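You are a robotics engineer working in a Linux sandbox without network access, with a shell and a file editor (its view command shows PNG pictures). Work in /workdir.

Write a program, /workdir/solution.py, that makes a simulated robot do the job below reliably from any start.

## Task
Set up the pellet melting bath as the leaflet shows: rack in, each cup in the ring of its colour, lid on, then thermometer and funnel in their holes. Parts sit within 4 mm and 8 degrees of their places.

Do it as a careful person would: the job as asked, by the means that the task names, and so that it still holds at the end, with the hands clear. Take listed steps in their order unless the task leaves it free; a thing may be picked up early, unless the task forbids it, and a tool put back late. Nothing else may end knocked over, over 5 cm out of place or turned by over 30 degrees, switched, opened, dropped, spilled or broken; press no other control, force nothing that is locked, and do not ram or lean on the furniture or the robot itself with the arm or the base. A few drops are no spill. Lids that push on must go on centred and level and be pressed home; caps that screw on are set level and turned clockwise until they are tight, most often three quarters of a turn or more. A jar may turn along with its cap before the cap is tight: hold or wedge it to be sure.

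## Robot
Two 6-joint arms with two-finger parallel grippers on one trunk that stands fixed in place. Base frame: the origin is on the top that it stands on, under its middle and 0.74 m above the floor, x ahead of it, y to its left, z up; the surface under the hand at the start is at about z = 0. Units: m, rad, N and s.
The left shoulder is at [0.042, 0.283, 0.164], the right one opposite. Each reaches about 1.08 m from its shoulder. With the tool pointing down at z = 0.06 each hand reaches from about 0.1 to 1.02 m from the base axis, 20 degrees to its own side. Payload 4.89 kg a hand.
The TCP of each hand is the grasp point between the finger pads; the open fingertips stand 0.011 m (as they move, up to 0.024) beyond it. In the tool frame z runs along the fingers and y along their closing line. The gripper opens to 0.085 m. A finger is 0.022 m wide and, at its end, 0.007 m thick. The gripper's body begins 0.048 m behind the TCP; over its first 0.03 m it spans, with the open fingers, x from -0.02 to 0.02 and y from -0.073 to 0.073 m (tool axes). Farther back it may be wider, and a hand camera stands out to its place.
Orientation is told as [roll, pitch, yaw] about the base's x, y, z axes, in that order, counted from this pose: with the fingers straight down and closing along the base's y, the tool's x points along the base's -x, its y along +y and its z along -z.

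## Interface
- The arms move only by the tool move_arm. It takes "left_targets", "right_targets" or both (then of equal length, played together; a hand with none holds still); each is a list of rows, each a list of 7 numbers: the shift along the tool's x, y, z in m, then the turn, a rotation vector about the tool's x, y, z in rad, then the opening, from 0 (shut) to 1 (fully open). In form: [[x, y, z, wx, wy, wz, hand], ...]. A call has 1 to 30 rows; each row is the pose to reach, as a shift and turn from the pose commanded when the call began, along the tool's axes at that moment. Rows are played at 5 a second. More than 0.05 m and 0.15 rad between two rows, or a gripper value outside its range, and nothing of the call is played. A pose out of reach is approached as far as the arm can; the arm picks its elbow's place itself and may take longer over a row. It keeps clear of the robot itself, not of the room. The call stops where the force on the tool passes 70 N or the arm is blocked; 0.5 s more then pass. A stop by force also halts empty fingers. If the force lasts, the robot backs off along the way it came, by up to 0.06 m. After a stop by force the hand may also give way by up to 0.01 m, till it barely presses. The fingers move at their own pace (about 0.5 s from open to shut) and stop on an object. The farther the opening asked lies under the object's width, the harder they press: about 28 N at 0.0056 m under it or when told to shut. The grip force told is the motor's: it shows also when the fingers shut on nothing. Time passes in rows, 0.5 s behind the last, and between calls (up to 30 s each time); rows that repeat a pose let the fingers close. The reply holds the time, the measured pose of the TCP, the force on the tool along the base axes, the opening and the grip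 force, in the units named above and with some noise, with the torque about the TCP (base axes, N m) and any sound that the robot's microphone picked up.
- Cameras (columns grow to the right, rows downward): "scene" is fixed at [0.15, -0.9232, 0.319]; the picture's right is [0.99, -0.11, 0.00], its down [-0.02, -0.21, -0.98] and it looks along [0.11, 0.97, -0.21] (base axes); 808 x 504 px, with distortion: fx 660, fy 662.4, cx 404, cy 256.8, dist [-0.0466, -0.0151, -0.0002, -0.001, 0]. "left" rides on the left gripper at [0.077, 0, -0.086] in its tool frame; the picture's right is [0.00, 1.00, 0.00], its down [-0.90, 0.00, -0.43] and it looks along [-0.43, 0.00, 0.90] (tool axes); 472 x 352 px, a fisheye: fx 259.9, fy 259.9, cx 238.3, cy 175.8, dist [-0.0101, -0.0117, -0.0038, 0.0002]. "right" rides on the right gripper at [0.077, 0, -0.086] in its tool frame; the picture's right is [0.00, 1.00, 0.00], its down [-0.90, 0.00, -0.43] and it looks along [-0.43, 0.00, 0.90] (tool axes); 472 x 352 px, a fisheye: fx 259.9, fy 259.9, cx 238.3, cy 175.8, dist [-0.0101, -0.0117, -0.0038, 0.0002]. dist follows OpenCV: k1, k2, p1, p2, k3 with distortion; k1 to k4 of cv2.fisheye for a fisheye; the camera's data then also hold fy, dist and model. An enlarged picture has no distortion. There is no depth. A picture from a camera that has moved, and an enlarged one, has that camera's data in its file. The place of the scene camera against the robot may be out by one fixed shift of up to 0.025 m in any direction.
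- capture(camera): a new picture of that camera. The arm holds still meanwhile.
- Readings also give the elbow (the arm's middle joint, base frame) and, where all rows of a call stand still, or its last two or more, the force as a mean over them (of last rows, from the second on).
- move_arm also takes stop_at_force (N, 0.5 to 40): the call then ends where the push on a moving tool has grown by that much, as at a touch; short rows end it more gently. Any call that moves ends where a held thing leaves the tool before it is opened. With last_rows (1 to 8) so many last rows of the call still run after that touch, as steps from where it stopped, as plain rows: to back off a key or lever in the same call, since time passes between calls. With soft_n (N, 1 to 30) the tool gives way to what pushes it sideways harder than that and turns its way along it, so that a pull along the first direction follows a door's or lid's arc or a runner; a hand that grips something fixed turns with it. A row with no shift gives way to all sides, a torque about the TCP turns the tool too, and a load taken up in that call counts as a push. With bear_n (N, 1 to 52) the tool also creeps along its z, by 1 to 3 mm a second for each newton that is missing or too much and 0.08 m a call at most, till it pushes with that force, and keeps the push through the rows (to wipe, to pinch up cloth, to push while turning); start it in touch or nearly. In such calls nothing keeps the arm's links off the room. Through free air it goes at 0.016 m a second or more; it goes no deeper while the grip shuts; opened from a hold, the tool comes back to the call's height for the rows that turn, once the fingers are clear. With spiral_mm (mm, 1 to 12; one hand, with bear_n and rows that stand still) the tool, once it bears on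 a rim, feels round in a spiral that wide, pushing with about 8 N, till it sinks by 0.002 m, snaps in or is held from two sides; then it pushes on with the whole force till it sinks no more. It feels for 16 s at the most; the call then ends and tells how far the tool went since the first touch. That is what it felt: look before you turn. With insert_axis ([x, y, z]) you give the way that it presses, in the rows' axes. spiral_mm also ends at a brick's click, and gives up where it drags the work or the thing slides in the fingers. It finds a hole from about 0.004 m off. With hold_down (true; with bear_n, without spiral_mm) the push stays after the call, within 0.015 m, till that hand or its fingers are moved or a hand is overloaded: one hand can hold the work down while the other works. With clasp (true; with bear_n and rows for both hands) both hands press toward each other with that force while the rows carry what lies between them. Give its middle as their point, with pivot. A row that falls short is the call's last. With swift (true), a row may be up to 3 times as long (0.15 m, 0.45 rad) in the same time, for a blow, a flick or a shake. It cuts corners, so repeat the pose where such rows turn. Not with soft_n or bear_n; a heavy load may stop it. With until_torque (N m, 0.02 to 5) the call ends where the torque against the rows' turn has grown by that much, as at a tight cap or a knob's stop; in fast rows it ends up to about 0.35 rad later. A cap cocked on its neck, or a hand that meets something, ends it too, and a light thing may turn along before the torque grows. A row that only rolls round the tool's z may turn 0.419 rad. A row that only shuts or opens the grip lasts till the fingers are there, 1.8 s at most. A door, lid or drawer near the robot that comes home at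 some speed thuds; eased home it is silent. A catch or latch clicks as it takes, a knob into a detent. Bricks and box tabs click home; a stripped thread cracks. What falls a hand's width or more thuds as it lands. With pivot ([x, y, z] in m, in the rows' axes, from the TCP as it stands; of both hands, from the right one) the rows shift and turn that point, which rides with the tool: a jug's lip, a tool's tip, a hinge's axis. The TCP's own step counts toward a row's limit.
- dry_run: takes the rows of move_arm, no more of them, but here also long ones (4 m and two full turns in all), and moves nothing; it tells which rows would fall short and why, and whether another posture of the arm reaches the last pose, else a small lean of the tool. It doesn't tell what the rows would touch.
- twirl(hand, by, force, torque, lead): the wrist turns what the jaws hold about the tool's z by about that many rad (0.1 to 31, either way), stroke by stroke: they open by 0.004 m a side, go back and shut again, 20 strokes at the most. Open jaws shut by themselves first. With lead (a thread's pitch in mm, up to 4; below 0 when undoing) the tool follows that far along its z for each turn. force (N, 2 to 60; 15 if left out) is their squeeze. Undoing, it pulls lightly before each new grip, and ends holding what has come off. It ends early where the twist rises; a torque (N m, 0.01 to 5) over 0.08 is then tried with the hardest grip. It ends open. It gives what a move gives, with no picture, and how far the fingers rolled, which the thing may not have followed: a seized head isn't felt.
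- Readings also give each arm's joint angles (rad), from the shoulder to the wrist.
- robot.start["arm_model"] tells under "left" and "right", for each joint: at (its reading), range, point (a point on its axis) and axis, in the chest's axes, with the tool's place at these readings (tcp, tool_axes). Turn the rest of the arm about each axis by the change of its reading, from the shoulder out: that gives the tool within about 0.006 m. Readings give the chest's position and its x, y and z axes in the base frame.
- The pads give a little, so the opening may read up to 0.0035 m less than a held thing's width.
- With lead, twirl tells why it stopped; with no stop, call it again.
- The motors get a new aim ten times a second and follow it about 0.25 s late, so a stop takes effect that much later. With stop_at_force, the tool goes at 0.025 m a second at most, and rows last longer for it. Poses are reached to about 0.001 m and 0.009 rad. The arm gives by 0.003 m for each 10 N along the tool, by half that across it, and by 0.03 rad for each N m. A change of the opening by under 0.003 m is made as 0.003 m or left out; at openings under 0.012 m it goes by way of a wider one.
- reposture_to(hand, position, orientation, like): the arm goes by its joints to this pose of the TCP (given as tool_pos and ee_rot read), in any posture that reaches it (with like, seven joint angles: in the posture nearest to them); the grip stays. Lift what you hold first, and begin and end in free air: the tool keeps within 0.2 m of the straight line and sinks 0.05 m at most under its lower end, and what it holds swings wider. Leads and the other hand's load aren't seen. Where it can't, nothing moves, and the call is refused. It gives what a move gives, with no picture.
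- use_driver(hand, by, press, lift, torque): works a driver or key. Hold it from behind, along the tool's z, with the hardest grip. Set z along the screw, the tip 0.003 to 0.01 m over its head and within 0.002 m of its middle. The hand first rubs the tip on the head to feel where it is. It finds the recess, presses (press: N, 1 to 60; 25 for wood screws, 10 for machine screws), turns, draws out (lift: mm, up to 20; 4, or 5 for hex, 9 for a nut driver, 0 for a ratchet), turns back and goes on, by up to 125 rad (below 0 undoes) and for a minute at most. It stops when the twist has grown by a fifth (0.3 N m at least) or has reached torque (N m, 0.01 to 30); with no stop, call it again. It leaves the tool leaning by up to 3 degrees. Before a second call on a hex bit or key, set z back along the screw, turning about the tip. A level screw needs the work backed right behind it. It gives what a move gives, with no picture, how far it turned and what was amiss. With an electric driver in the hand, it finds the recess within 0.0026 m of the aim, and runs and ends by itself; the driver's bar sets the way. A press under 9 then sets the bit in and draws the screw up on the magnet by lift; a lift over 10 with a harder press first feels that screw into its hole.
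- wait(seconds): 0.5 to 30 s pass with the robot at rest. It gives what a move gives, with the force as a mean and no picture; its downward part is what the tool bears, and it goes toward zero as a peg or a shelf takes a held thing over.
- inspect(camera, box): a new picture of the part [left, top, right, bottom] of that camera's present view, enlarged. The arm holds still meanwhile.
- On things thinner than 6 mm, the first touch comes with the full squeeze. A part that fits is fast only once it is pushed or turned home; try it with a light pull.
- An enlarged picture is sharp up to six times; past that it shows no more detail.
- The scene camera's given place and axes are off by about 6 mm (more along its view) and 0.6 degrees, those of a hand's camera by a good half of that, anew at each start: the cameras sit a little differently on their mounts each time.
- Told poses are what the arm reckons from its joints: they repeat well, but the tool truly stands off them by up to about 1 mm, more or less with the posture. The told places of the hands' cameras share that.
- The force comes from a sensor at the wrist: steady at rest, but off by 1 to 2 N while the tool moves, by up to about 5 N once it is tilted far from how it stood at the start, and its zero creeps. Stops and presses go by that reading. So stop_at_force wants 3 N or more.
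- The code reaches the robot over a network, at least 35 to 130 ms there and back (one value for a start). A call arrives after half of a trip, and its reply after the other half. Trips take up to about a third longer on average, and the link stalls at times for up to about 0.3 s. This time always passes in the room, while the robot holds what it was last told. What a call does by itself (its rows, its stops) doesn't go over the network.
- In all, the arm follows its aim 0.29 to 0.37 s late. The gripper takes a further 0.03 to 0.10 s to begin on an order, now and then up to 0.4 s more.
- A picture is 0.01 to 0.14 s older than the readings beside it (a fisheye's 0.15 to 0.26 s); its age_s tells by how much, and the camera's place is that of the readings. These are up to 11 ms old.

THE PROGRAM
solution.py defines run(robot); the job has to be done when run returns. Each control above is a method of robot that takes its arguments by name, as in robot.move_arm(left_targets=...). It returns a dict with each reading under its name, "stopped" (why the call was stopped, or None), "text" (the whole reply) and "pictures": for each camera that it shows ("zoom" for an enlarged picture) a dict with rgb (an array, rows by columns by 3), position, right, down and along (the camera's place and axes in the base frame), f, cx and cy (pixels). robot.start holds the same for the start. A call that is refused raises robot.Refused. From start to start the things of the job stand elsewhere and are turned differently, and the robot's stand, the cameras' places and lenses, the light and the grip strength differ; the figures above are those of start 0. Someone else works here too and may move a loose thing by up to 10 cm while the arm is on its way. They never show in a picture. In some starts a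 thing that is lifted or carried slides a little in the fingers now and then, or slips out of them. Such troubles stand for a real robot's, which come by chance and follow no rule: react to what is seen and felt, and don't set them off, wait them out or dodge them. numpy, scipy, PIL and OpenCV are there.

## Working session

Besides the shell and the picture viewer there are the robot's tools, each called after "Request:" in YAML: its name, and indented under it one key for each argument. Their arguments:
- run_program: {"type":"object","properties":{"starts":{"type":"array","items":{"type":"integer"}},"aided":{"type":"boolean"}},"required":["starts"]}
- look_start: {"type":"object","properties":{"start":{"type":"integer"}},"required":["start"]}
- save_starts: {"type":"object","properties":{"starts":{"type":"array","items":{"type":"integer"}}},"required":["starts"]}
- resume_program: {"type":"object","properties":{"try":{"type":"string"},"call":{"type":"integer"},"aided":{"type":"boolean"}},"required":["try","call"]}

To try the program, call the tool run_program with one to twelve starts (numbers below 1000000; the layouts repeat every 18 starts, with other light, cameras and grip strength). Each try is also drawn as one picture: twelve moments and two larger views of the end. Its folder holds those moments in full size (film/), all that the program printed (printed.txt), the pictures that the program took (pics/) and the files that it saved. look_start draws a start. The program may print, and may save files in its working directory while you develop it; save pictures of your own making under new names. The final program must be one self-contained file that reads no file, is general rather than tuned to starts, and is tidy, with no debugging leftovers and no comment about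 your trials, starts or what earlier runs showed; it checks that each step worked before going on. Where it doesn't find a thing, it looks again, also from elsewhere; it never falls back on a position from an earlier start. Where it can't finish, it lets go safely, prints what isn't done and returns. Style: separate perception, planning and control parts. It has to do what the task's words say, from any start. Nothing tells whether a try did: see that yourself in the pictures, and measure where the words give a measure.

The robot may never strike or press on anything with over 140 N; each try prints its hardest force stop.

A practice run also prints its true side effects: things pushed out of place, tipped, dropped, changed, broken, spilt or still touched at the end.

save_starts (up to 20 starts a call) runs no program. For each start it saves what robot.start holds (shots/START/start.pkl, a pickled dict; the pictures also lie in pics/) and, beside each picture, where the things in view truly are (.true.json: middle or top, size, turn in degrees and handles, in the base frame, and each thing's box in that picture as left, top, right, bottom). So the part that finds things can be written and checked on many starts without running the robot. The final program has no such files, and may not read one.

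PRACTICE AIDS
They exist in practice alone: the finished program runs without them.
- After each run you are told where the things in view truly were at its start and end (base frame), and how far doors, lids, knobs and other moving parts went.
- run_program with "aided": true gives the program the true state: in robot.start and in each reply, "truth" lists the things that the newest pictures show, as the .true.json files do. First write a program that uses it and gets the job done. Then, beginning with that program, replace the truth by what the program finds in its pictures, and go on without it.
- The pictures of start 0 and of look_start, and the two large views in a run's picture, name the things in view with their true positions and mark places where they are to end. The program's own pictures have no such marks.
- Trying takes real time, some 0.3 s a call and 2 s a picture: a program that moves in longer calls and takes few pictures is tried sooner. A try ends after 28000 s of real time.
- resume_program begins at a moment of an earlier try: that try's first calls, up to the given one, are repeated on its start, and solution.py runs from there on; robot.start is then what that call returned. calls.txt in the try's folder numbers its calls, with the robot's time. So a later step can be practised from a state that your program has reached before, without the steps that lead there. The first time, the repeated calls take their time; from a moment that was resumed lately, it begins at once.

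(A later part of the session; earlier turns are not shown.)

```bash
cd /workdir; cat src/22_search.py; cat runs/010_start0/log.txt | cut -c1-190
```

```text
class PaintMap:
    """How strongly wide views agree on each paint at each point above the table."""

    STEP = 5 * MM

    def __init__(self, views):
        self.points = grid_of(np.arange(0.04, 0.66, self.STEP), np.arange(-0.72, 0.56, self.STEP),
                              np.arange(0.015, 0.125, 0.01))
        total, weights = 0, 0
        for view in views:
            cells = view.cells(self.points)
            steepness = -unit(self.points - view.eye)[..., 2]
            weight = (view.free[cells] * steepness ** 4).astype(np.float32)[..., None]
            total, weights = total + weight * view.shares[cells], weights + weight
        self.shares = total / (weights + 0.15)

    def share(self, paint, point):
        near = np.linalg.norm(self.points - point, axis=-1) < 15 * MM
        return float(self.shares[near][:, PAINT_INDEX[paint]].mean()) if near.any() else 0.0

    def spots(self, model, others, count):
        """The likeliest places of a model's mark, outside of known solids."""
        share = self.shares[..., PAINT_INDEX[model.paint]] ** 2
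        size = model.mark_radius / self.STEP
        strength = (ndimage.gaussian_filter(share, (0.5 * size, 0.5 * size, 0.7))
                    - 0.8 * ndimage.gaussian_filter(share, (1.3 * size, 1.3 * size, 0.7)))
        peaks = (strength == ndimage.maximum_filter(strength, (5, 5, 5))) & (strength > 0.015)
        points = self.points[peaks][np.argsort(-strength[peaks])]
        chosen = []
        for point in points:
            if (len(chosen) < count and others.clearances(point)[0] > 0.2 * model.mark_radius
                    and all(np.linalg.norm((point - p) * (1, 1, 0.4)) > 0.015 for p in chosen)):
                chosen.append(point)
        return chosen


def cup_spots(views):
    """Where wide views show a circle as wide and as high as a standing cup's rim, the clearest first."""
    step = 1.5 * MM
    points = grid_of(np.arange(0.04, 0.66, step), np.arange(-0.72, 0.56, step), [0.066])[:, :, 0]
    total, weights = 0, 0.15
    for view in views:
        colours = view.colours(points)
        dx, dy = (cv2.Sobel(colours, -1, *order) / (0.25 + colours.mean(2, keepdims=True)) for order in ((0, 1), (1, 0)))
        bearing = np.stack([(dx * dx - dy * dy).sum(2), 2 * (dx * dy).sum(2)]) / ((dx * dx + dy * dy).sum(2) + 0.4)
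        weight = view.sees(points) * unit(view.eye - points)[..., 2] ** 4
        total, weights = total + weight * bearing, weights + weight
    x, y = np.mgrid[-16:17, -16:17] * step
    ring, angle = np.exp(-0.5 * ((np.hypot(x, y) - 18.5 * MM) / step) ** 2), 2 * np.arctan2(y, x)
    strength = sum(cv2.filter2D(layer / weights, -1, ring * wave(angle) / ring.sum())
                   for layer, wave in zip(total, (np.cos, np.sin)))
    peaks = (strength == ndimage.maximum_filter(strength, 17)) & (strength > 0.12)
    return points[peaks][np.argsort(-strength[peaks])] - 25 * MM * UP


def directions(tilts, step):
    """Axes for a round thing at the given tilts from upright, about step degrees apart."""
    found = []
    for tilt in np.multiply(tilts, DEG):
        count = max(1, round(360 * np.sin(tilt) / step))
        found += [turn(tilt * heading(k * 2 * np.pi / count)) for k in range(count)]
    return found


def yaws(first, last, step):
    return [turn(angle * DEG * UP) for angle in np.arange(first, last, step)]


ATTITUDES = {"bath": yaws(-180, 0, 4), "leaflet": yaws(-120, -59, 3), "rack": yaws(0, 360, 4), "lid": yaws(0, 360, 4),
             "thermometer": directions((0, 17, 35, 53, 70, 85, 100), 15),
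             "funnel": directions((0, 25, 50, 72, 90), 20),
             **{name: directions((0, 30, 60, 90), 25) for name in CUPS}}


def nearest_views(views, point, count=3):
    """The views that show a point best."""
    showing = [view for view in views if view.sees(point)]
    return sorted(showing, key=lambda view: view.pixel_size(point) / unit(view.eye - point)[2] ** 2)[:count]


def rough_poses(model, views, spot, attitudes, shifts, margin, count=3):
    """Try a model at each attitude and shift of its mark from a spot; the best (score, pose) first."""
    tried = []
    for axes in attitudes:
        pose = pose_of(spot - axes @ model.mark, axes)
        total = seen = 1e-9
        for view in views:
            outline = seen_outline(model, pose, view)
            outline = subset(outline, slice(None, None, 1 + len(outline.points) // 70))
            points = outline.points + shifts[:, None]
            inner, outer = (view.cells(points + s * margin * outline.outward) for s in (-1, 1))
            evidence = edge_evidence(colour_step(view.rgb[inner], view.rgb[outer]),
                                     view.shares[(*inner, outline.paint)], view.shares[(*outer, outline.paint)],
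                                     outline.paint)
            weight = view.free[outer] * np.where(outline.paint == PAINT_INDEX["steel"], 0.3, 1.0)
            total, seen = total + (evidence * weight).sum(1), seen + weight.sum(1) + 5
        scores = total / seen
        tried.append((float(np.max(scores)), shifted(pose, shifts[np.argmax(scores)])))
    return sorted(tried, key=lambda entry: -entry[0])[:count]


def overlap(model, pose, others):
    """How deep a thing at this pose would be in the table or in other things; below 0 it floats."""
    core = np.linspace(0, model.skin[:, 2].max(), 12)[:, None] * UP
    radii = -model.body.distances(core).min(0)
    return max(-others.clearances(apply(pose, model.skin)).min(), (radii - others.clearances(apply(pose, core))).max())


Sighting = namedtuple("Sighting", "score pose")
NEARBY = grid_of(span(8, 4), span(8, 4), span(16, 8)).reshape(-1, 3)
LOOSE = doubt(15, 12)
SURE, LIKELY = 0.58, 0.38


def best_fit(name, views, spot, others, attitudes=None):
    """The pose near a spot that explains the pictures best."""
    model = MODELS[name]
    found = []
    for _, pose in rough_poses(model, views, spot, attitudes or ATTITUDES[name], NEARBY, 2.5 * MM):
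        pose = fit_pose(model, pose, views, LOOSE, 5 * MM, others)
        penalty = 30 * max(0.0, overlap(model, pose, others) - 5 * MM)
        found.append(Sighting((agreement(model, pose, views, others) or 0) - penalty, pose))
    return max(found, key=lambda sighting: sighting.score)


def search_standing(name, views, spot, reach):
    """A large thing that stands level, within reach millimetres of a spot."""
    model = MODELS[name]
    shifts = grid_of(span(reach, 7), span(reach, 7), [0]).reshape(-1, 3)
    found = []
    for _, pose in rough_poses(model, views, spot, ATTITUDES[name], shifts, 5 * MM):
        pose = fit_pose(model, pose, views, doubt((30, 30, 0.3), (0.05, 0.05, 10)), 10 * MM)
        found.append(Sighting(agreement(model, pose, views) or 0, pose))
    return max(found, key=lambda sighting: sighting.score)


class Search:
    """Looks for things anywhere in a set of wide views."""

    def __init__(self, views):
        self.views, self.paints = views, PaintMap([view for view in views if view.fisheye])
        self.rims = cup_spots(views)

    def bath(self):
        spots = self.paints.spots(BATH, Obstacles([TABLE]), 2)
        found = [search_standing("bath", nearest_views(self.views, spot) or self.views,
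                                 np.r_[spot[:2], BOARD_TOP] + BATH.mark, 63) for spot in spots]
        return max(found, key=lambda sighting: sighting.score, default=Sighting(0, None))

    def part(self, name, others, taken):
        """Where a part may be outside of the space that is taken, the likeliest first."""
        model = MODELS[name]
        trials = [(spot, ATTITUDES[name]) for spot in self.paints.spots(model, taken, 6)]
        if name in CUPS:
            paint = model.lathe.paints[0]
            trials = [(spot, [np.eye(3)]) for spot in self.rims
                      if taken.clearances(spot)[0] > 12 * MM and self.paints.share(paint, spot) > 0.2][:6] + trials
        found = []
        for spot, attitudes in trials:
            near = nearest_views(self.views, spot)
            if near and all(np.linalg.norm(apply(s.pose, model.mark) - spot) > 0.02 or s.score < 0.4 for s in found):
                found.append(best_fit(name, near, spot, others, attitudes))
                if found[-1].score > SURE:
                    break
        return sorted(found, key=lambda sighting: -sighting.score)
[0|0|0] Sat Jan  2 02:06:57 2027
[31|8|74]  calibrated [array([-3.2,  0.7,  2.4]), array([6.1, 3.1, 6.3])] err=[ 0.5 -0.4 -0.4] tilt 0.2/0 dyaw -0.1 leaflet err=[ 1.2 -0.9  1.7] tilt 0.1/0 dyaw 0.6
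[31|11|77]  search lid [0.83] err=[ 0.2 -0.6 -0.4] tilt 0.2/0 dyaw -0.1
[31|11|77]  found lid [ 346.3 -350.6    9. ] err=[ 0.3 -0.6 -0.5] tilt 0.0/0 dyaw -0.0
[31|12|79]  search rack [0.79] err=[ 0.3 -0.4 -1. ] tilt 3.5/3 dyaw -0.1
[36|13|93]  study rack True err=[ 0.4 -0.3 -1. ] tilt 3.6/3 dyaw -0.1
[36|13|93]  found rack [377.2 180.6   4. ] err=[ 0.4 -0.3 -1. ] tilt 3.6/3 dyaw -0.1
[36|13|93]  found funnel [238.6  99.8  19. ] err=[ 0.5 -0.1 -2. ] tilt 0.1/0
[36|15|94]  search thermometer [0.7] err=[ 1.4 -0.7  4.7] tilt 91.2/85
[41|16|108]  study thermometer True err=[ 0.5 -0.8  1.7] tilt 87.3/85
[41|16|108]  found thermometer [271.4 182.5  14.4] err=[ 0.5 -0.8  1.7] tilt 87.3/85
[41|17|109]  search yellow cup [0.71] err=[-0.3 -0.4 -0.5] tilt 1.1/0
[41|17|109]  found yellow cup [ 212.  -411.3    8.8] err=[-0.  -0.3 -0.2] tilt 0.0/0
[41|17|110]  search black cup [0.81] err=[ 0.6 -0.1  1.4] tilt 0.4/0
[41|17|110]  found black cup [ 205.5 -247.1    9.4] err=[ 0.5 -0.1  0.4] tilt 0.0/0
[41|18|111]  search brown cup [0.76] err=[ 0.4 -0.4 -0.7] tilt 0.6/0
[41|18|111]  found brown cup [212.5 -30.4   8.7] err=[ 0.5 -0.4 -0.3] tilt 0.0/0
[41|19|111]  search white cup [0.68] err=[-3.  -0.8 -3.7] tilt 6.9/0
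[41|19|111]  found white cup [ 248.2 -119.5    0.1] err=[ 0.2 -0.5 -8.9] tilt 0.0/0
[41|20|112] PLAN rack left final w=14 lean=0 open=36 cost=0.57 (0.04,0.26)
[44|20|123]  track rack True 0.79 err=[ 0.3 -0.6 -0.4] tilt 3.4/3 dyaw -0.0
[52|20|146]  held rack 0.77 change [1.1 0.1 4.8] [-0.4  0.4 -0.6] err=[-0.4 -0.2 -1.1] tilt 0.8/1 dyaw 0.3
[52|20|146]  track bath True 0.94 err=[ 0.2 -0.2 -0.7] tilt 0.2/0 dyaw -0.0
[54|20|150]  held rack 0.78 change [ 0.1 -0.3 -0.5] [-0.1 -0.  -0. ] err=[-0.2  0.1 -0.9] tilt 0.4/0 dyaw 0.2
[56|20|153]  held rack 0.78 change [-0.3  0.2  0.6] [0.1 0.  0. ] err=[ 0.3  0.3 -0.9] tilt 0.1/0 dyaw -0.2
[57|20|159]    extra {'stopped in row 22 (left hand)': "the force on the tool changed by as much as was asked; the commanded pose now lies on the row's line, as far along as the tool got"}
[57|20|159]  lower: -0.1 mm left [-0.2, 0.5, -0.2] True
[61|21|164]  track rack True 0.79 err=[-0.1 -0.7 -0.7] tilt 0.2/0 dyaw -0.2
[61|21|164]  judge rack True [0.6 0.2]
[62|23|167] PLAN yellow cup left final w=38 lean=0 open=60 cost=1.64 (1.31,0.18)
[64|23|172]  track yellow cup True 0.57 err=[-0.6 -0.5 -0.3] tilt 0.0/0
[71|23|191]  held yellow cup 0.54 change [-0.4 -0.4  0.4] [-0.2 -0.7 -0. ] err=[-1.3 -0.8 -1.1] tilt 0.6/0
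[72|23|192]  track rack True 0.77 err=[-0.1 -0.9 -0.5] tilt 0.2/0 dyaw -0.2
[74|23|195]  held yellow cup 0.47 change [-0.1 -0.1 -0.4] [ 0.1 -0.1  0. ] err=[-1.  -0.6 -0.1] tilt 0.2/1
[76|24|199]  held yellow cup 0.47 change [-0.2 -0.1  0.2] [-0.1  0.  -0. ] err=[-0.9 -0.7 -0.9] tilt 0.3/1
[77|24|205]    extra {'stopped in row 18 (left hand)': "the force on the tool changed by as much as was asked; the commanded pose now lies on the row's line, as far along as the tool got"}
[77|24|205]  lower: 0.5 mm left [0.7, 0.6, 0.8] True
[81|24|210]  track yellow cup True 0.67 err=[ 0.1 -0.9 -0.2] tilt 0.2/0
[81|24|210]  judge yellow cup True [1.2 0. ]
[82|24|211]  gone white cup err=[ 0.2 -0.5 -8.9] tilt 0.0/0
[82|24|211] Setback: something has moved: white cup
[98|26|239] PLAN black cup right final w=38 lean=0 open=60 cost=0.11 (0.01,0.02)
[101|26|245]  track black cup True 0.76 err=[ 1.  -0.4  0.2] tilt 0.0/0
[108|26|264]  held black cup 0.71 change [ 0.2 -0.4 -0.5] [ 0.2 -1.3  0. ] err=[ 1.1 -0.3  0.1] tilt 1.3/0
[109|26|265]  track rack True 0.81 err=[ 0.4 -0.5 -0.4] tilt 0.2/0 dyaw -0.1
[111|27|269]  held black cup 0.76 change [-0.  -0.1 -0.2] [-0.1  0.2 -0. ] err=[ 0.9 -0.4  0.3] tilt 0.1/1
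[112|27|275]    extra {'stopped in row 18 (right hand)': "the force on the tool changed by as much as was asked; the commanded pose now lies on the row's line, as far along as the tool got"}
[112|27|275]  lower: 1.4 mm left [-0.2, -0.5, 1.2] True
[116|27|280]  track black cup True 0.69 err=[ 0.2 -0.3  0.3] tilt 0.2/0
[116|27|280]  judge black cup True [1.3 0. ]
[117|27|281] PLAN white cup left final w=38 lean=0 open=60 cost=0.37 (0.25,0.09)
[120|27|288]  track white cup True 0.63 err=[ 1.7 -0.7 -6.5] tilt 0.1/0
[127|27|305]  held white cup 0.80 change [ 1.4 -0.9 -6.7] [-0.  -1.6 -0. ] err=[ 0.6 -1.2 -0.1] tilt 1.8/0
[128|28|306]  track rack True 0.76 err=[ 0.6 -1.  -0.4] tilt 0.1/0 dyaw -0.4
[128|28|306] Setback: the white cup can't be put down as it is held
[131|28|314]  held white cup 0.70 change [-0.   0.3 -0.3] [0.1 0.  0. ] err=[ 0.9 -0.5  0.1] tilt 0.3/1
[133|28|318]  held white cup 0.78 change [-0.2  0.   0.1] [-0.1 -0.1 -0. ] err=[ 0.8 -1.3  0.5] tilt 0.2/2
[134|28|321]    extra {'stopped in row 9 (left hand)': "the force on the tool changed by as much as was asked; the commanded pose now lies on the row's line, as far along as the tool got"}
[134|28|321]  lower: 0.9 mm left [0.3, 0.5, 1.2] True
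[138|28|327]  track white cup True 0.85 err=[ 0.9 -1.2 -0.1] tilt 0.2/0
[153|30|349] PLAN white cup left final w=38 lean=0 open=60 cost=0.16 (0.01,0.09)
[155|30|353]  track white cup True 0.83 err=[ 1.3 -1.  -0.2] tilt 0.2/0
[162|30|369]  held white cup 0.82 change [ 0.6 -0.5 -0.8] [-0.3 -1.3 -0. ] err=[-0.2 -1.2 -0.1] tilt 1.3/0
[163|31|370]  track rack True 0.76 err=[ 0.5 -1.  -0.2] tilt 0.1/0 dyaw -0.4
[165|31|374]  held white cup 0.77 change [-0.2  0.2  0.1] [-0.1  0.1 -0. ] err=[-0.1 -1.3  0.4] tilt 0.2/2
[166|31|381]    extra {'stopped in row 18 (left hand)': "the force on the tool changed by as much as was asked; the commanded pose now lies on the row's line, as far along as the tool got"}
[166|31|381]  lower: 1.2 mm left [-0.2, 1.3, 0.9] True
[170|31|386]  track white cup True 0.80 err=[ 0.1 -0.5  0.1] tilt 0.1/0
[170|31|386]  judge white cup True [0.8 0. ]
[171|32|388] PLAN brown cup right final w=38 lean=0 open=60 cost=0.15 (0.10,0.00)
[174|32|395]  track brown cup True 0.61 err=[ 0.8 -0.1  0.1] tilt 0.0/0
[181|32|412]  held brown cup 0.71 change [-0.2 -0.6  4.7] [ 0.  -1.7  0. ] err=[0.6 0.1 1.1] tilt 1.7/0
[182|32|414]  track rack True 0.72 err=[ 1.1 -0.2 -0. ] tilt 0.1/0 dyaw -0.3
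[184|33|418]  held brown cup 0.58 change [-0.1  0.1  0.3] [0.  0.1 0. ] err=[ 1.   0.1 -0. ] tilt 0.3/2
[185|33|425]    extra {'stopped in row 18 (right hand)': "the force on the tool changed by as much as was asked; the commanded pose now lies on the row's line, as far along as the tool got"}
[185|33|425]  lower: 0.9 mm left [-0.3, -1.0, 0.8] True
[189|33|431]  track brown cup True 0.72 err=[ 1.1 -0.2  0.5] tilt 0.1/0
[189|33|431]  judge brown cup True [0.9 0. ]
[190|33|432] PLAN lid right final w=22 lean=0 open=44 cost=0.13 (0.00,0.01)
[192|33|435]  track lid True 0.91 err=[ 0.7 -0.3 -0.4] tilt 0.0/0 dyaw -0.1
[199|34|452]  held lid 0.88 change [ 0.4 -0.5  4.8] [ 0.1  0.2 -0.4] err=[-0.1 -0.6  0.7] tilt 0.4/0 dyaw -0.3
[199|34|452]  track bath True 0.86 err=[ 0.2 -0.5 -0.5] tilt 0.2/0 dyaw -0.1
[201|34|456]  held lid 0.89 change [-0.2 -0.1 -0.1] [-0.  0. -0.] err=[ 0.2 -0.3 -0.2] tilt 0.4/0 dyaw -0.2
[202|34|460]    extra {'stopped in row 9 (right hand)': "the force on the tool changed by as much as was asked; the commanded pose now lies on the row's line, as far along as the tool got"}
[202|34|460]  lower: 1.8 mm left [0.4, 0.2, 1.6] True
[206|34|465]  track lid True 0.90 err=[ 0.9 -0.6 -0.8] tilt 0.2/0 dyaw -0.2
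[206|34|465]  judge lid True [1.6 0.1]
[207|35|467] PLAN thermometer left stage [261.5 281.5   2.4] w=38 lean=90 open=60 cost=3.68 (1.07,0.15)
[210|35|475]  track thermometer True 0.67 err=[-0.2  0.6 -0.5] tilt 85.6/85
[211|36|476] PLAN thermometer left stage [261.5 281.5   2.4] w=38 lean=-90 open=60 cost=3.64 (0.56,0.32)
[214|36|484]  track thermometer True 0.65 err=[-0.6 -0.4  0.9] tilt 85.7/85
[221|36|502]  held thermometer 0.65 change [ 0.6 -0.2  0.1] [-0.  -0.1 -0.8] err=[-0.1 -0.1  0.2] tilt 79.2/79
[223|37|507]  held thermometer 0.55 change [-0.1 -0.3  0.2] [-0.   0.1  0. ] err=[-0.  -0.2 -0.1] tilt 79.1/79
[225|37|510]  held thermometer 0.57 change [-0.2  0.3 -0.1] [-0.  -0.1 -0. ] err=[ 0.1 -0.5  0.2] tilt 79.8/80
[226|37|514]    extra {'stopped in row 9 (left hand)': "the force on the tool changed by as much as was asked; the commanded pose now lies on the row's line, as far along as the tool got"}
[226|37|514]  lower: -0.5 mm left [0.3, 0.4, 0.5] True
[230|37|518]  track thermometer True 0.56 err=[-0.9 -0.1  0.1] tilt 79.4/79
[231|39|521] PLAN thermometer left final w=38 lean=30 open=60 cost=1.81 (0.69,0.37)
[234|39|530]  track thermometer True 0.65 err=[-0.2 -0.6 -1.4] tilt 79.1/79
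[242|40|555]  held thermometer 0.63 change [-1.5 -0.6  2.7] [-0.1  3.4  0.2] err=[ 0.5 -2.  -1.7] tilt 3.1/0
[243|40|556]  track lid True 0.86 err=[ 0.2 -1.4 -0.8] tilt 0.2/0 dyaw -0.2
[245|40|560]  held thermometer 0.64 change [-0.3  0.1  0.4] [-0.  -0.6  0.1] err=[ 1.2 -2.8 -1.8] tilt 0.4/3
[247|40|572]    extra {'stopped in row 16 (left hand)': "the force on the tool changed by as much as was asked; the commanded pose now lies on the row's line, as far along as the tool got"}
[247|40|572]  lower: -1.4 mm left [0.9, -0.9, 1.0] True
[251|40|577]  track thermometer True 0.68 err=[ 0.6 -1.  -0.4] tilt 0.1/0
[251|40|577]  judge thermometer True [0.4 0. ]
[253|40|581] Not in place: funnel
[253|40|581] END 525.7
```

```bash
cd /workdir; for s in 10 11; do echo == $s; grep -v extra runs/010_start$s/log.txt | cut -c1-170; done
```

```text
== 10
[0|0|0] Sat Jan  2 02:06:56 2027
[31|7|71]  calibrated [array([ 0.2, -1.9,  5.1]), array([ 0.1, -0.1,  7.4])] err=[-0.4 -0.2 -0.2] tilt 0.1/0 dyaw -0.1 leaflet err=[0.6 0.6 1.2] tilt 0.0/0 dyaw 0.0
[31|9|73]  search lid [0.75] err=[-0.9 -0.2  0.2] tilt 0.5/0 dyaw -0.1
[31|10|73]  found lid [ 345.2 -350.1    9.3] err=[-0.8 -0.1 -0.2] tilt 0.0/0 dyaw -0.1
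[31|11|75]  search rack [0.75] err=[ 0.3  0.6 -0.9] tilt 3.7/3 dyaw 0.2
[36|12|88]  study rack True err=[ 0.6  0.2 -1. ] tilt 3.4/3 dyaw 0.2
[36|12|88]  found rack [358.1 204.2   4. ] err=[ 0.6  0.2 -1. ] tilt 3.4/3 dyaw 0.2
[36|12|88]  found funnel [237.5 100.2  19.4] err=[-0.5  0.2 -1.6] tilt 0.0/0
[36|13|90]  search thermometer [0.62] err=[ 4.8 -1.5 -0.2] tilt 11.8/15
[40|15|100]  study thermometer True err=[ 0.7 -0.   0.4] tilt 14.3/15
[40|15|100]  found thermometer [195.8 164.1   0.4] err=[ 0.7 -0.   0.4] tilt 14.3/15
[40|15|100]  search yellow cup [0.61] err=[-0.7 -0.5 -2.5] tilt 2.5/0
[40|15|100]  found yellow cup [ 234.4 -264.9    0.6] err=[-0.6  0.1 -8.4] tilt 0.0/0
[40|16|101]  search black cup [0.76] err=[-1.6 -0.4 -2. ] tilt 2.1/0
[40|16|101]  found black cup [ 233.9 -160.3    8.6] err=[-1.1 -0.3 -0.4] tilt 0.0/0
[40|17|102]  search brown cup [0.75] err=[-0.3 -0.2 -1.2] tilt 0.1/0
[40|17|102]  found brown cup [236.8 -38.2   8.6] err=[-0.2 -0.2 -0.4] tilt 0.0/0
[40|17|102]  search white cup [0.68] err=[-0.4  0.1  4.1] tilt 1.1/0
[40|17|102]  found white cup [ 234.4 -339.5    9.3] err=[-0.6  0.5  0.3] tilt 0.0/0
[40|18|103] PLAN rack left final w=14 lean=0 open=36 cost=0.31 (0.04,0.13)
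[42|18|109]  track rack True 0.78 err=[ 0.2  0.  -1.1] tilt 3.4/3 dyaw 0.2
[49|18|126]  held rack 0.74 change [-0.  -0.3 -0.2] [-0.   0.1  0.1] err=[ 0.5 -0.2 -0.9] tilt 0.6/0 dyaw -0.4
[49|18|126]  track bath True 0.95 err=[ 0.1  0.  -0.6] tilt 0.1/0 dyaw 0.2
[51|18|130]  held rack 0.75 change [-0.   0.4  0. ] [ 0.1 -0.1 -0.1] err=[ 0.3  0.4 -0.6] tilt 0.3/0 dyaw 0.3
[52|18|137]  lower: 0.3 mm left [0.8, -0.2, 0.4] True
[56|18|142]  track rack True 0.81 err=[ 0.8 -0.2 -0.6] tilt 0.1/0 dyaw 0.1
[56|18|142]  judge rack True [0.7 0.1]
[57|19|143] PLAN yellow cup right final w=38 lean=0 open=60 cost=0.11 (0.00,0.00)
[60|19|151]  track yellow cup True 0.50 err=[ 4.7  1.  -7.5] tilt 0.0/0
[67|20|168]  held yellow cup 0.57 change [ 4.6 -0.5 -7.7] [-0.2 -1.1 -0. ] err=[ 0.6  0.1 -0.3] tilt 0.9/0
[68|20|169]  track rack True 0.80 err=[ 0.  -0.6 -0.2] tilt 0.1/0 dyaw -0.1
[68|20|169] Setback: the yellow cup can't be put down as it is held
[71|20|176]  held yellow cup 0.49 change [-0.3  0.2  0.1] [0.1 0.  0. ] err=[0.6 0.2 0.2] tilt 0.4/1
[73|20|181]  held yellow cup 0.58 change [ 0.6 -0.1 -0.3] [-0.1  0.  -0. ] err=[-0.4  0.2  0.5] tilt 0.2/1
[74|20|184]  lower: 0.9 mm left [0.0, 0.3, 1.5] True
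[78|20|188]  track yellow cup True 0.65 err=[0.2 0.4 0.1] tilt 0.1/0
[92|23|207] PLAN yellow cup left final w=38 lean=0 open=60 cost=0.18 (0.01,0.08)
[94|23|211]  track yellow cup True 0.69 err=[ 0.5  0.8 -0. ] tilt 0.1/0
[98|23|217] Setback: the fingers missed the yellow cup
[113|23|239]  gone yellow cup err=[ 70.5 -10.2  -0. ] tilt 0.1/0
[113|25|240]  search yellow cup [0.64] err=[-0.4 -0.5 -4.1] tilt 0.6/0
[113|25|241]  found yellow cup [288.6 210.6   0.5] err=[-0.4 -0.4 -8.5] tilt 0.0/0
[113|25|241] PLAN yellow cup left final w=38 lean=0 open=60 cost=0.20 (0.01,0.08)
[115|25|245]  track yellow cup True 0.52 err=[ 4.9 -0.2 -7.6] tilt 0.0/0
[122|26|262]  held yellow cup 0.64 change [ 4.3  0.1 -7.4] [-0.3 -1.2 -0. ] err=[ 1.  -0.1 -0.2] tilt 1.2/0
[123|26|263]  track rack True 0.80 err=[ 0.7 -0.1 -0.4] tilt 0.1/0 dyaw 0.2
[123|26|263] Setback: the yellow cup can't be put down as it is held
[126|26|271]  held yellow cup 0.55 change [ 0.1 -0.1  0.1] [0.1 0.  0. ] err=[ 0.5  0.6 -0.2] tilt 0.3/1
[128|26|275]  held yellow cup 0.62 change [-0.3 -0.1 -0.1] [ 0. -0.  0.] err=[ 1.1  0.3 -0.9] tilt 0.3/1
[129|27|279]  lower: -0.1 mm left [0.5, 0.0, 1.2] True
[133|27|283]  track yellow cup True 0.69 err=[ 0.3  0.3 -0.3] tilt 0.1/0
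[148|29|305] PLAN yellow cup left final w=38 lean=0 open=60 cost=0.18 (0.01,0.08)
[150|29|309]  track yellow cup True 0.69 err=[ 0.5  0.7 -0.3] tilt 0.2/0
[157|29|327]  held yellow cup 0.64 change [0.  0.  0.1] [-0.2 -1.1 -0. ] err=[ 1.1 -0.1 -0.3] tilt 1.1/0
[158|29|328]  track rack True 0.80 err=[ 0.9 -0.2 -0.6] tilt 0.1/0 dyaw 0.2
[160|29|332]  held yellow cup 0.54 change [-0.1 -0.3  0.2] [0.1 0.  0. ] err=[ 0.7 -0.4 -0.8] tilt 0.1/1
[161|30|338]  lower: 0.4 mm left [0.1, -0.7, 0.7] True
[165|30|343]  track yellow cup True 0.66 err=[ 0.8 -0.1 -0.2] tilt 0.1/0
[165|30|343]  judge yellow cup True [1.1 0. ]
[166|31|345] PLAN black cup right final w=38 lean=0 open=60 cost=0.07 (0.01,0.01)
[169|31|352]  track black cup True 0.76 err=[ 0.1 -0.1 -0.3] tilt 0.0/0
[176|31|368]  held black cup 0.77 change [-0.1  0.3 -0.6] [ 0.1 -1.1  0. ] err=[ 0.1 -0.3  0.4] tilt 1.0/0
[177|31|369]  track rack True 0.80 err=[-0.2 -0.5 -0.1] tilt 0.1/0 dyaw 0.1
[179|31|373]  held black cup 0.73 change [ 0.3 -0.4  0.2] [-0.1  0.  -0. ] err=[-0.1  0.1 -0. ] tilt 0.2/1
[180|31|380]  lower: 0.6 mm left [0.0, -0.1, 1.3] True
[184|31|385]  track black cup True 0.64 err=[-0.8  0.2  0.4] tilt 0.1/0
[184|31|385]  judge black cup True [1. 0.]
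[185|34|388] PLAN white cup right final w=38 lean=-15 open=60 cost=0.97 (0.18,0.51)
[187|34|393]  track white cup True 0.79 err=[ 0.  -0.   0.3] tilt 0.0/0
[194|34|411]  held white cup 0.67 change [ 1.3 -0.1 -2.5] [ 0.7 -1.1  1.5] err=[-0.3  0.5  2.9] tilt 1.7/0
[195|34|412]  track rack True 0.68 err=[-0.3 -1.   0.2] tilt 0.0/0 dyaw 0.1
[197|34|416]  held white cup 0.68 change [-1.  -0.2  2.1] [-0.5  0.2 -0.9] err=[-0.6 -0.2  0.3] tilt 1.0/2
[199|35|419]  held white cup 0.60 change [-0.1  0.3 -0.3] [0.1 0.  0.2] err=[-0.2 -0.2  1.3] tilt 0.2/1
[200|35|425]  lower: 1.1 mm left [-1.3, -0.2, 1.2] True
[204|35|431]  track white cup True 0.87 err=[-0.1 -0.8  0.6] tilt 0.0/0
[204|35|431]  judge white cup True [0.5 0. ]
[205|36|432] PLAN brown cup right final w=38 lean=0 open=60 cost=0.11 (0.07,0.00)
[207|36|436]  track brown cup True 0.63 err=[0.  0.2 0.1] tilt 0.0/0
[214|36|450]  held brown cup 0.60 change [-0.4 -0.1 -0. ] [ 0.1 -1.1  0. ] err=[ 0.7 -0.5  0.5] tilt 1.4/0
[215|36|451]  track rack True 0.71 err=[ 0.  -0.7  0.1] tilt 0.0/0 dyaw 0.1
[217|37|455]  held brown cup 0.48 change [ 0.4  0.6 -0.3] [0.1 0.1 0. ] err=[-0.1 -0.2 -0. ] tilt 0.4/1
[218|37|461]  lower: 0.7 mm left [0.3, -0.2, 1.2] True
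[222|37|466]  track brown cup True 0.67 err=[-0.4  0.4  0.3] tilt 0.0/0
[222|37|466]  judge brown cup True [1.6 0. ]
[224|37|469] Not in place: lid, thermometer, funnel
[224|37|469] END 417.5
== 11
[0|0|0] Sat Jan  2 02:06:57 2027
[31|7|73]  calibrated [array([-1.1, -3. ,  0.7]), array([1.5, 0.4, 0.3])] err=[-0.1 -0.4 -0.1] tilt 0.1/0 dyaw -0.0 leaflet err=[0.3 0.1 1.1] tilt 0.0/0 dyaw -0.1
[31|10|77]  search lid [0.75] err=[-0.4 -0.3  0.2] tilt 0.3/0 dyaw 0.1
[31|10|77]  found lid [ 345.7 -250.4    9.3] err=[-0.3 -0.4 -0.2] tilt 0.0/0 dyaw 0.0
[31|11|79]  search rack [0.75] err=[-0.1  0.2 -0.5] tilt 0.1/0 dyaw 0.1
[31|11|79]  found rack [349.8 230.2   8.7] err=[-0.2  0.2 -0.3] tilt 0.0/0 dyaw 0.1
[31|11|79]  found funnel [238.2 200.   18.7] err=[ 0.2  0.1 -2.3] tilt 0.1/0
[31|18|86]  search thermometer [0.58, 0.35, 0.33, 0.24] err=[-0.9  0.8 -0.2] tilt 53.3/54
[36|19|104]  study thermometer True err=[-0.1  0.  -0.2] tilt 54.4/54
[36|19|104]  found thermometer [475.7 233.9   1.6] err=[-0.1  0.  -0.2] tilt 54.4/54
[36|20|104]  search yellow cup [0.63] err=[-0.1 -0.5 -4.1] tilt 0.0/0
[36|20|104]  found yellow cup [200.5 -81.4   0.6] err=[-0.5 -0.4 -8.4] tilt 0.0/0
[36|20|105]  search black cup [0.78] err=[-0.3 -0.3  0.1] tilt 0.8/0
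[36|20|105]  found black cup [ 205.7 -313.3    9. ] err=[-0.3 -0.3  0. ] tilt 0.0/0
[36|21|106]  search brown cup [0.72] err=[ 0.1 -0.8 -0.4] tilt 1.1/0
[36|21|106]  found brown cup [246.3 138.5   9. ] err=[ 0.3 -0.5  0. ] tilt 0.0/0
[36|22|106]  search white cup [0.68] err=[-0.1 -0.4 -3.1] tilt 2.1/0
[36|22|106]  found white cup [236.9  17.5   0. ] err=[-0.1 -0.5 -9. ] tilt 0.0/0
[36|23|108] PLAN thermometer left stage [441.5 361.5   2.4] w=38 lean=-60 open=60 cost=3.17 (0.27,0.57)
[38|23|115]  track thermometer True 0.60 err=[-0.2  0.2 -0.4] tilt 53.8/54
[45|23|135]  held thermometer 0.42 change [-0.3 -0.7  0.1] [-0.   0.5 -0.4] err=[-0.8 -0.1 -0.3] tilt 78.7/79
[47|24|139]  held thermometer NOT FOUND
[48|24|142]  lower: -0.5 mm left [0.0, 1.1, 0.4] True
[52|24|147]  track thermometer True 0.45 err=[-1.  -0.4 -0.3] tilt 79.7/79
[53|24|149] PLAN rack left final w=14 lean=0 open=36 cost=0.12 (0.00,0.02)
[55|24|154]  track rack True 0.79 err=[-0.1 -0.3 -0.3] tilt 0.0/0 dyaw 0.2
[62|25|170]  held rack 0.73 change [ 0.5 -0.6 -0.3] [-0.   0.1 -0.1] err=[-0.4 -0.7 -0.2] tilt 0.3/0 dyaw 0.2
[62|25|170]  track bath True 0.96 err=[-0.5 -0.7 -0.4] tilt 0.1/0 dyaw 0.3
[64|25|174]  held rack 0.74 change [0.1 0.1 0.1] [ 0. -0.  0.] err=[-0.9 -0.3  0.2] tilt 0.1/0 dyaw 0.7
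[66|25|177]  held rack 0.73 change [-0.3  0.1 -0.2] [ 0. -0. -0.] err=[-0.7 -0.5 -0.2] tilt 0.6/1 dyaw 0.2
[67|25|184]  lower: 0.4 mm left [-0.2, 0.0, 0.7] True
[71|25|189]  track rack True 0.81 err=[-0.6 -0.6 -0.3] tilt 0.1/0 dyaw 0.1
[71|25|189]  judge rack True [0.9 0.2]
[72|25|190] PLAN yellow cup left final w=38 lean=0 open=60 cost=0.28 (0.21,0.03)
[74|25|193]  track yellow cup True 0.41 err=[ 4.7 -1.8 -7.8] tilt 0.0/0
[81|26|210]  held yellow cup 0.64 change [ 4.4 -0.1 -8.2] [-0.9 -1.3 -0.1] err=[-0.2 -0.6 -0. ] tilt 1.0/1
[82|26|211]  track rack True 0.81 err=[-0.6 -0.8 -0.2] tilt 0.1/0 dyaw 0.1
[82|26|211] Setback: the yellow cup can't be put down as it is held
[85|26|219]  held yellow cup 0.52 change [-0.1  0.4  0.2] [0. 0. 0.] err=[ 0.3  0.1 -0.8] tilt 0.1/1
[87|27|223]  held yellow cup 0.45 change [-0.1 -0.3 -0.1] [0.  0.1 0. ] err=[ 0.9 -0.1  0.2] tilt 0.1/1
[88|27|227]  lower: 0.4 mm left [0.2, 0.0, 1.3] True
[92|27|232]  track yellow cup True 0.57 err=[ 0.3 -0.2  0.2] tilt 0.1/0
[107|29|253] PLAN yellow cup left final w=38 lean=0 open=60 cost=0.10 (0.01,0.03)
[109|29|257]  track yellow cup False 0.00 err=[-96.7  19.8   0.2] tilt 0.1/0
[109|29|257] Setback: the yellow cup isn't where it should be
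[124|31|280]  search yellow cup [0.75] err=[-1.  -0.7  0. ] tilt 3.9/0
[124|31|280]  found yellow cup [574.7 219.3  -0.1] err=[-1.3 -0.7 -0.1] tilt 0.0/0
[124|31|281] PLAN yellow cup left final w=38 lean=0 open=60 cost=0.18 (0.01,0.03)
[126|32|285]  track yellow cup True 0.53 err=[-0.5 -0.7  0.1] tilt 0.0/0
[134|32|309]  held yellow cup 0.63 change [-0.7 -0.5 -0.2] [ 0.3 -0.7  0. ] err=[ 0.5 -0.4  0.1] tilt 1.0/1
[135|32|310]  track rack True 0.80 err=[-0.4 -0.5 -0.3] tilt 0.0/0 dyaw 0.1
[137|32|313]  held yellow cup 0.57 change [-0.2 -0.1  0.3] [-0.1 -0.  -0. ] err=[ 0.7 -0.5 -0.7] tilt 0.2/1
[138|32|320]  lower: 0.3 mm left [0.1, 0.0, 0.6] True
[142|33|325]  track yellow cup True 0.66 err=[-0.1 -0.1  0.2] tilt 0.1/0
[142|33|325]  judge yellow cup True [1. 0.]
[143|34|327] PLAN black cup right final w=38 lean=-15 open=60 cost=0.96 (0.18,0.49)
[146|34|335]  track black cup True 0.71 err=[ 0.  -0.2 -0.3] tilt 0.0/0
[153|34|352]  held black cup 0.82 change [ 0.7 -0.6 -1.3] [-0.1 -1.  -0.2] err=[-0.2 -0.6  1.3] tilt 1.1/0
[154|34|353]  track rack True 0.81 err=[ 0.3 -0.8 -0. ] tilt 0.1/0 dyaw -0.1
[156|34|357]  held black cup 0.66 change [-0.2  0.3  1.7] [0.2 4.9 0.3] err=[-0.4 -0.6 -0.5] tilt 4.6/1
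[158|35|360]  held black cup 0.77 change [ 0.7 -0.2 -1.8] [-0.2 -4.9 -0.5] err=[-0.7 -0.2  1. ] tilt 5.0/4
[160|35|364]  held black cup 0.73 change [ 6.9  0.3 12.2] [-0.5 -5.7 -1.3] err=[-10.6   0.6  -8.3] tilt 5.7/1
[162|35|367]  held black cup 0.65 change [ 6.1  0.6 -0.3] [-0.   3.1  0. ] err=[-17.5   1.1  -5.3] tilt 3.0/7
[163|35|371]  lower: 23.5 mm left [0.4, 0.9, 1.0] True
[164|35|406]    stopped: stopped in row 3 (right hand): it sank and bears again, or is held from two sides; the commanded pose is now the measured one
[164|35|406]  press (10, 3) {'spiral_mm': 4} stopped in row 3 (right hand): it sank and bears again, or is held from two sides; the commanded pose is now the measured one
[165|35|407]  lower: -5.2 mm left [0.4, 0.7, 0.1] False
[169|35|412]  track black cup True 0.54 err=[ 3.1 -1.8 -0.8] tilt 0.1/5
[169|35|412]  judge black cup True [3. 0.]
[170|36|413] PLAN white cup left final w=38 lean=0 open=60 cost=0.12 (0.09,0.01)
[173|36|420]  track white cup True 0.64 err=[-0.2 -0.  -8.8] tilt 0.0/0
[180|36|436]  held white cup 0.73 change [-0.1  0.1 -9.2] [-0.1 -1.4 -0. ] err=[-0.1 -0.4  0. ] tilt 1.3/0
[181|36|437]  track rack True 0.74 err=[-0.2 -0.2 -0. ] tilt 0.1/0 dyaw 0.1
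[181|36|437] Setback: the white cup can't be put down as it is held
[184|37|444]  held white cup 0.62 change [-0.4 -0.   0.3] [0.4 0.2 0.1] err=[ 0.1 -0.2 -0.1] tilt 0.6/1
[186|37|447]  held white cup 0.65 change [ 0.1 -0.2  0.1] [-0.2 -0.  -0. ] err=[ 0.4 -0.1 -0.2] tilt 0.1/1
[187|37|451]  lower: 0.3 mm left [0.5, 0.2, 0.5] True
[191|37|455]  track white cup True 0.76 err=[ 0.7 -0.1 -0.1] tilt 0.1/0
[206|39|475] PLAN white cup left final w=38 lean=0 open=60 cost=0.07 (0.00,0.01)
[208|39|479]  track white cup True 0.78 err=[ 0.9  0.2 -0.1] tilt 0.2/0
[215|40|495]  held white cup 0.71 change [ 0.7 -0.3 -1. ] [-0.2 -1.3 -0. ] err=[-0.4 -0.1  0.1] tilt 1.4/0
[216|40|496]  track rack True 0.74 err=[-0.4 -0.3 -0.1] tilt 0.0/0 dyaw 0.0
[218|40|500]  held white cup 0.63 change [-0.3 -0.2  0.4] [-0.1  0.4 -0. ] err=[ 0.3 -0.3 -0.5] tilt 0.2/1
[220|40|504]  held white cup 0.62 change [ 0.2  0.3 -0. ] [-0.  -0.2 -0. ] err=[0.3 0.2 0.5] tilt 0.1/1
[222|40|507]  held white cup 0.62 change [ 0.1 -0.5  0.1] [-0.   0.1 -0. ] err=[ 0.2 -0.   0.2] tilt 0.2/1
[224|41|511]  held white cup 0.61 change [-0.3  0.2 -0.1] [ 0.3 -0.   0. ] err=[ 0.5 -0.4 -0.1] tilt 0.3/1
[225|41|517]  lower: 0.6 mm left [0.2, 0.0, 0.6] True
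[229|41|522]  track white cup True 0.74 err=[-0.4 -0.3  0.1] tilt 0.0/0
[229|41|522]  judge white cup True [1. 0.]
[231|41|525] Not in place: brown cup, lid, thermometer, funnel
[231|41|525] END 435.6
```

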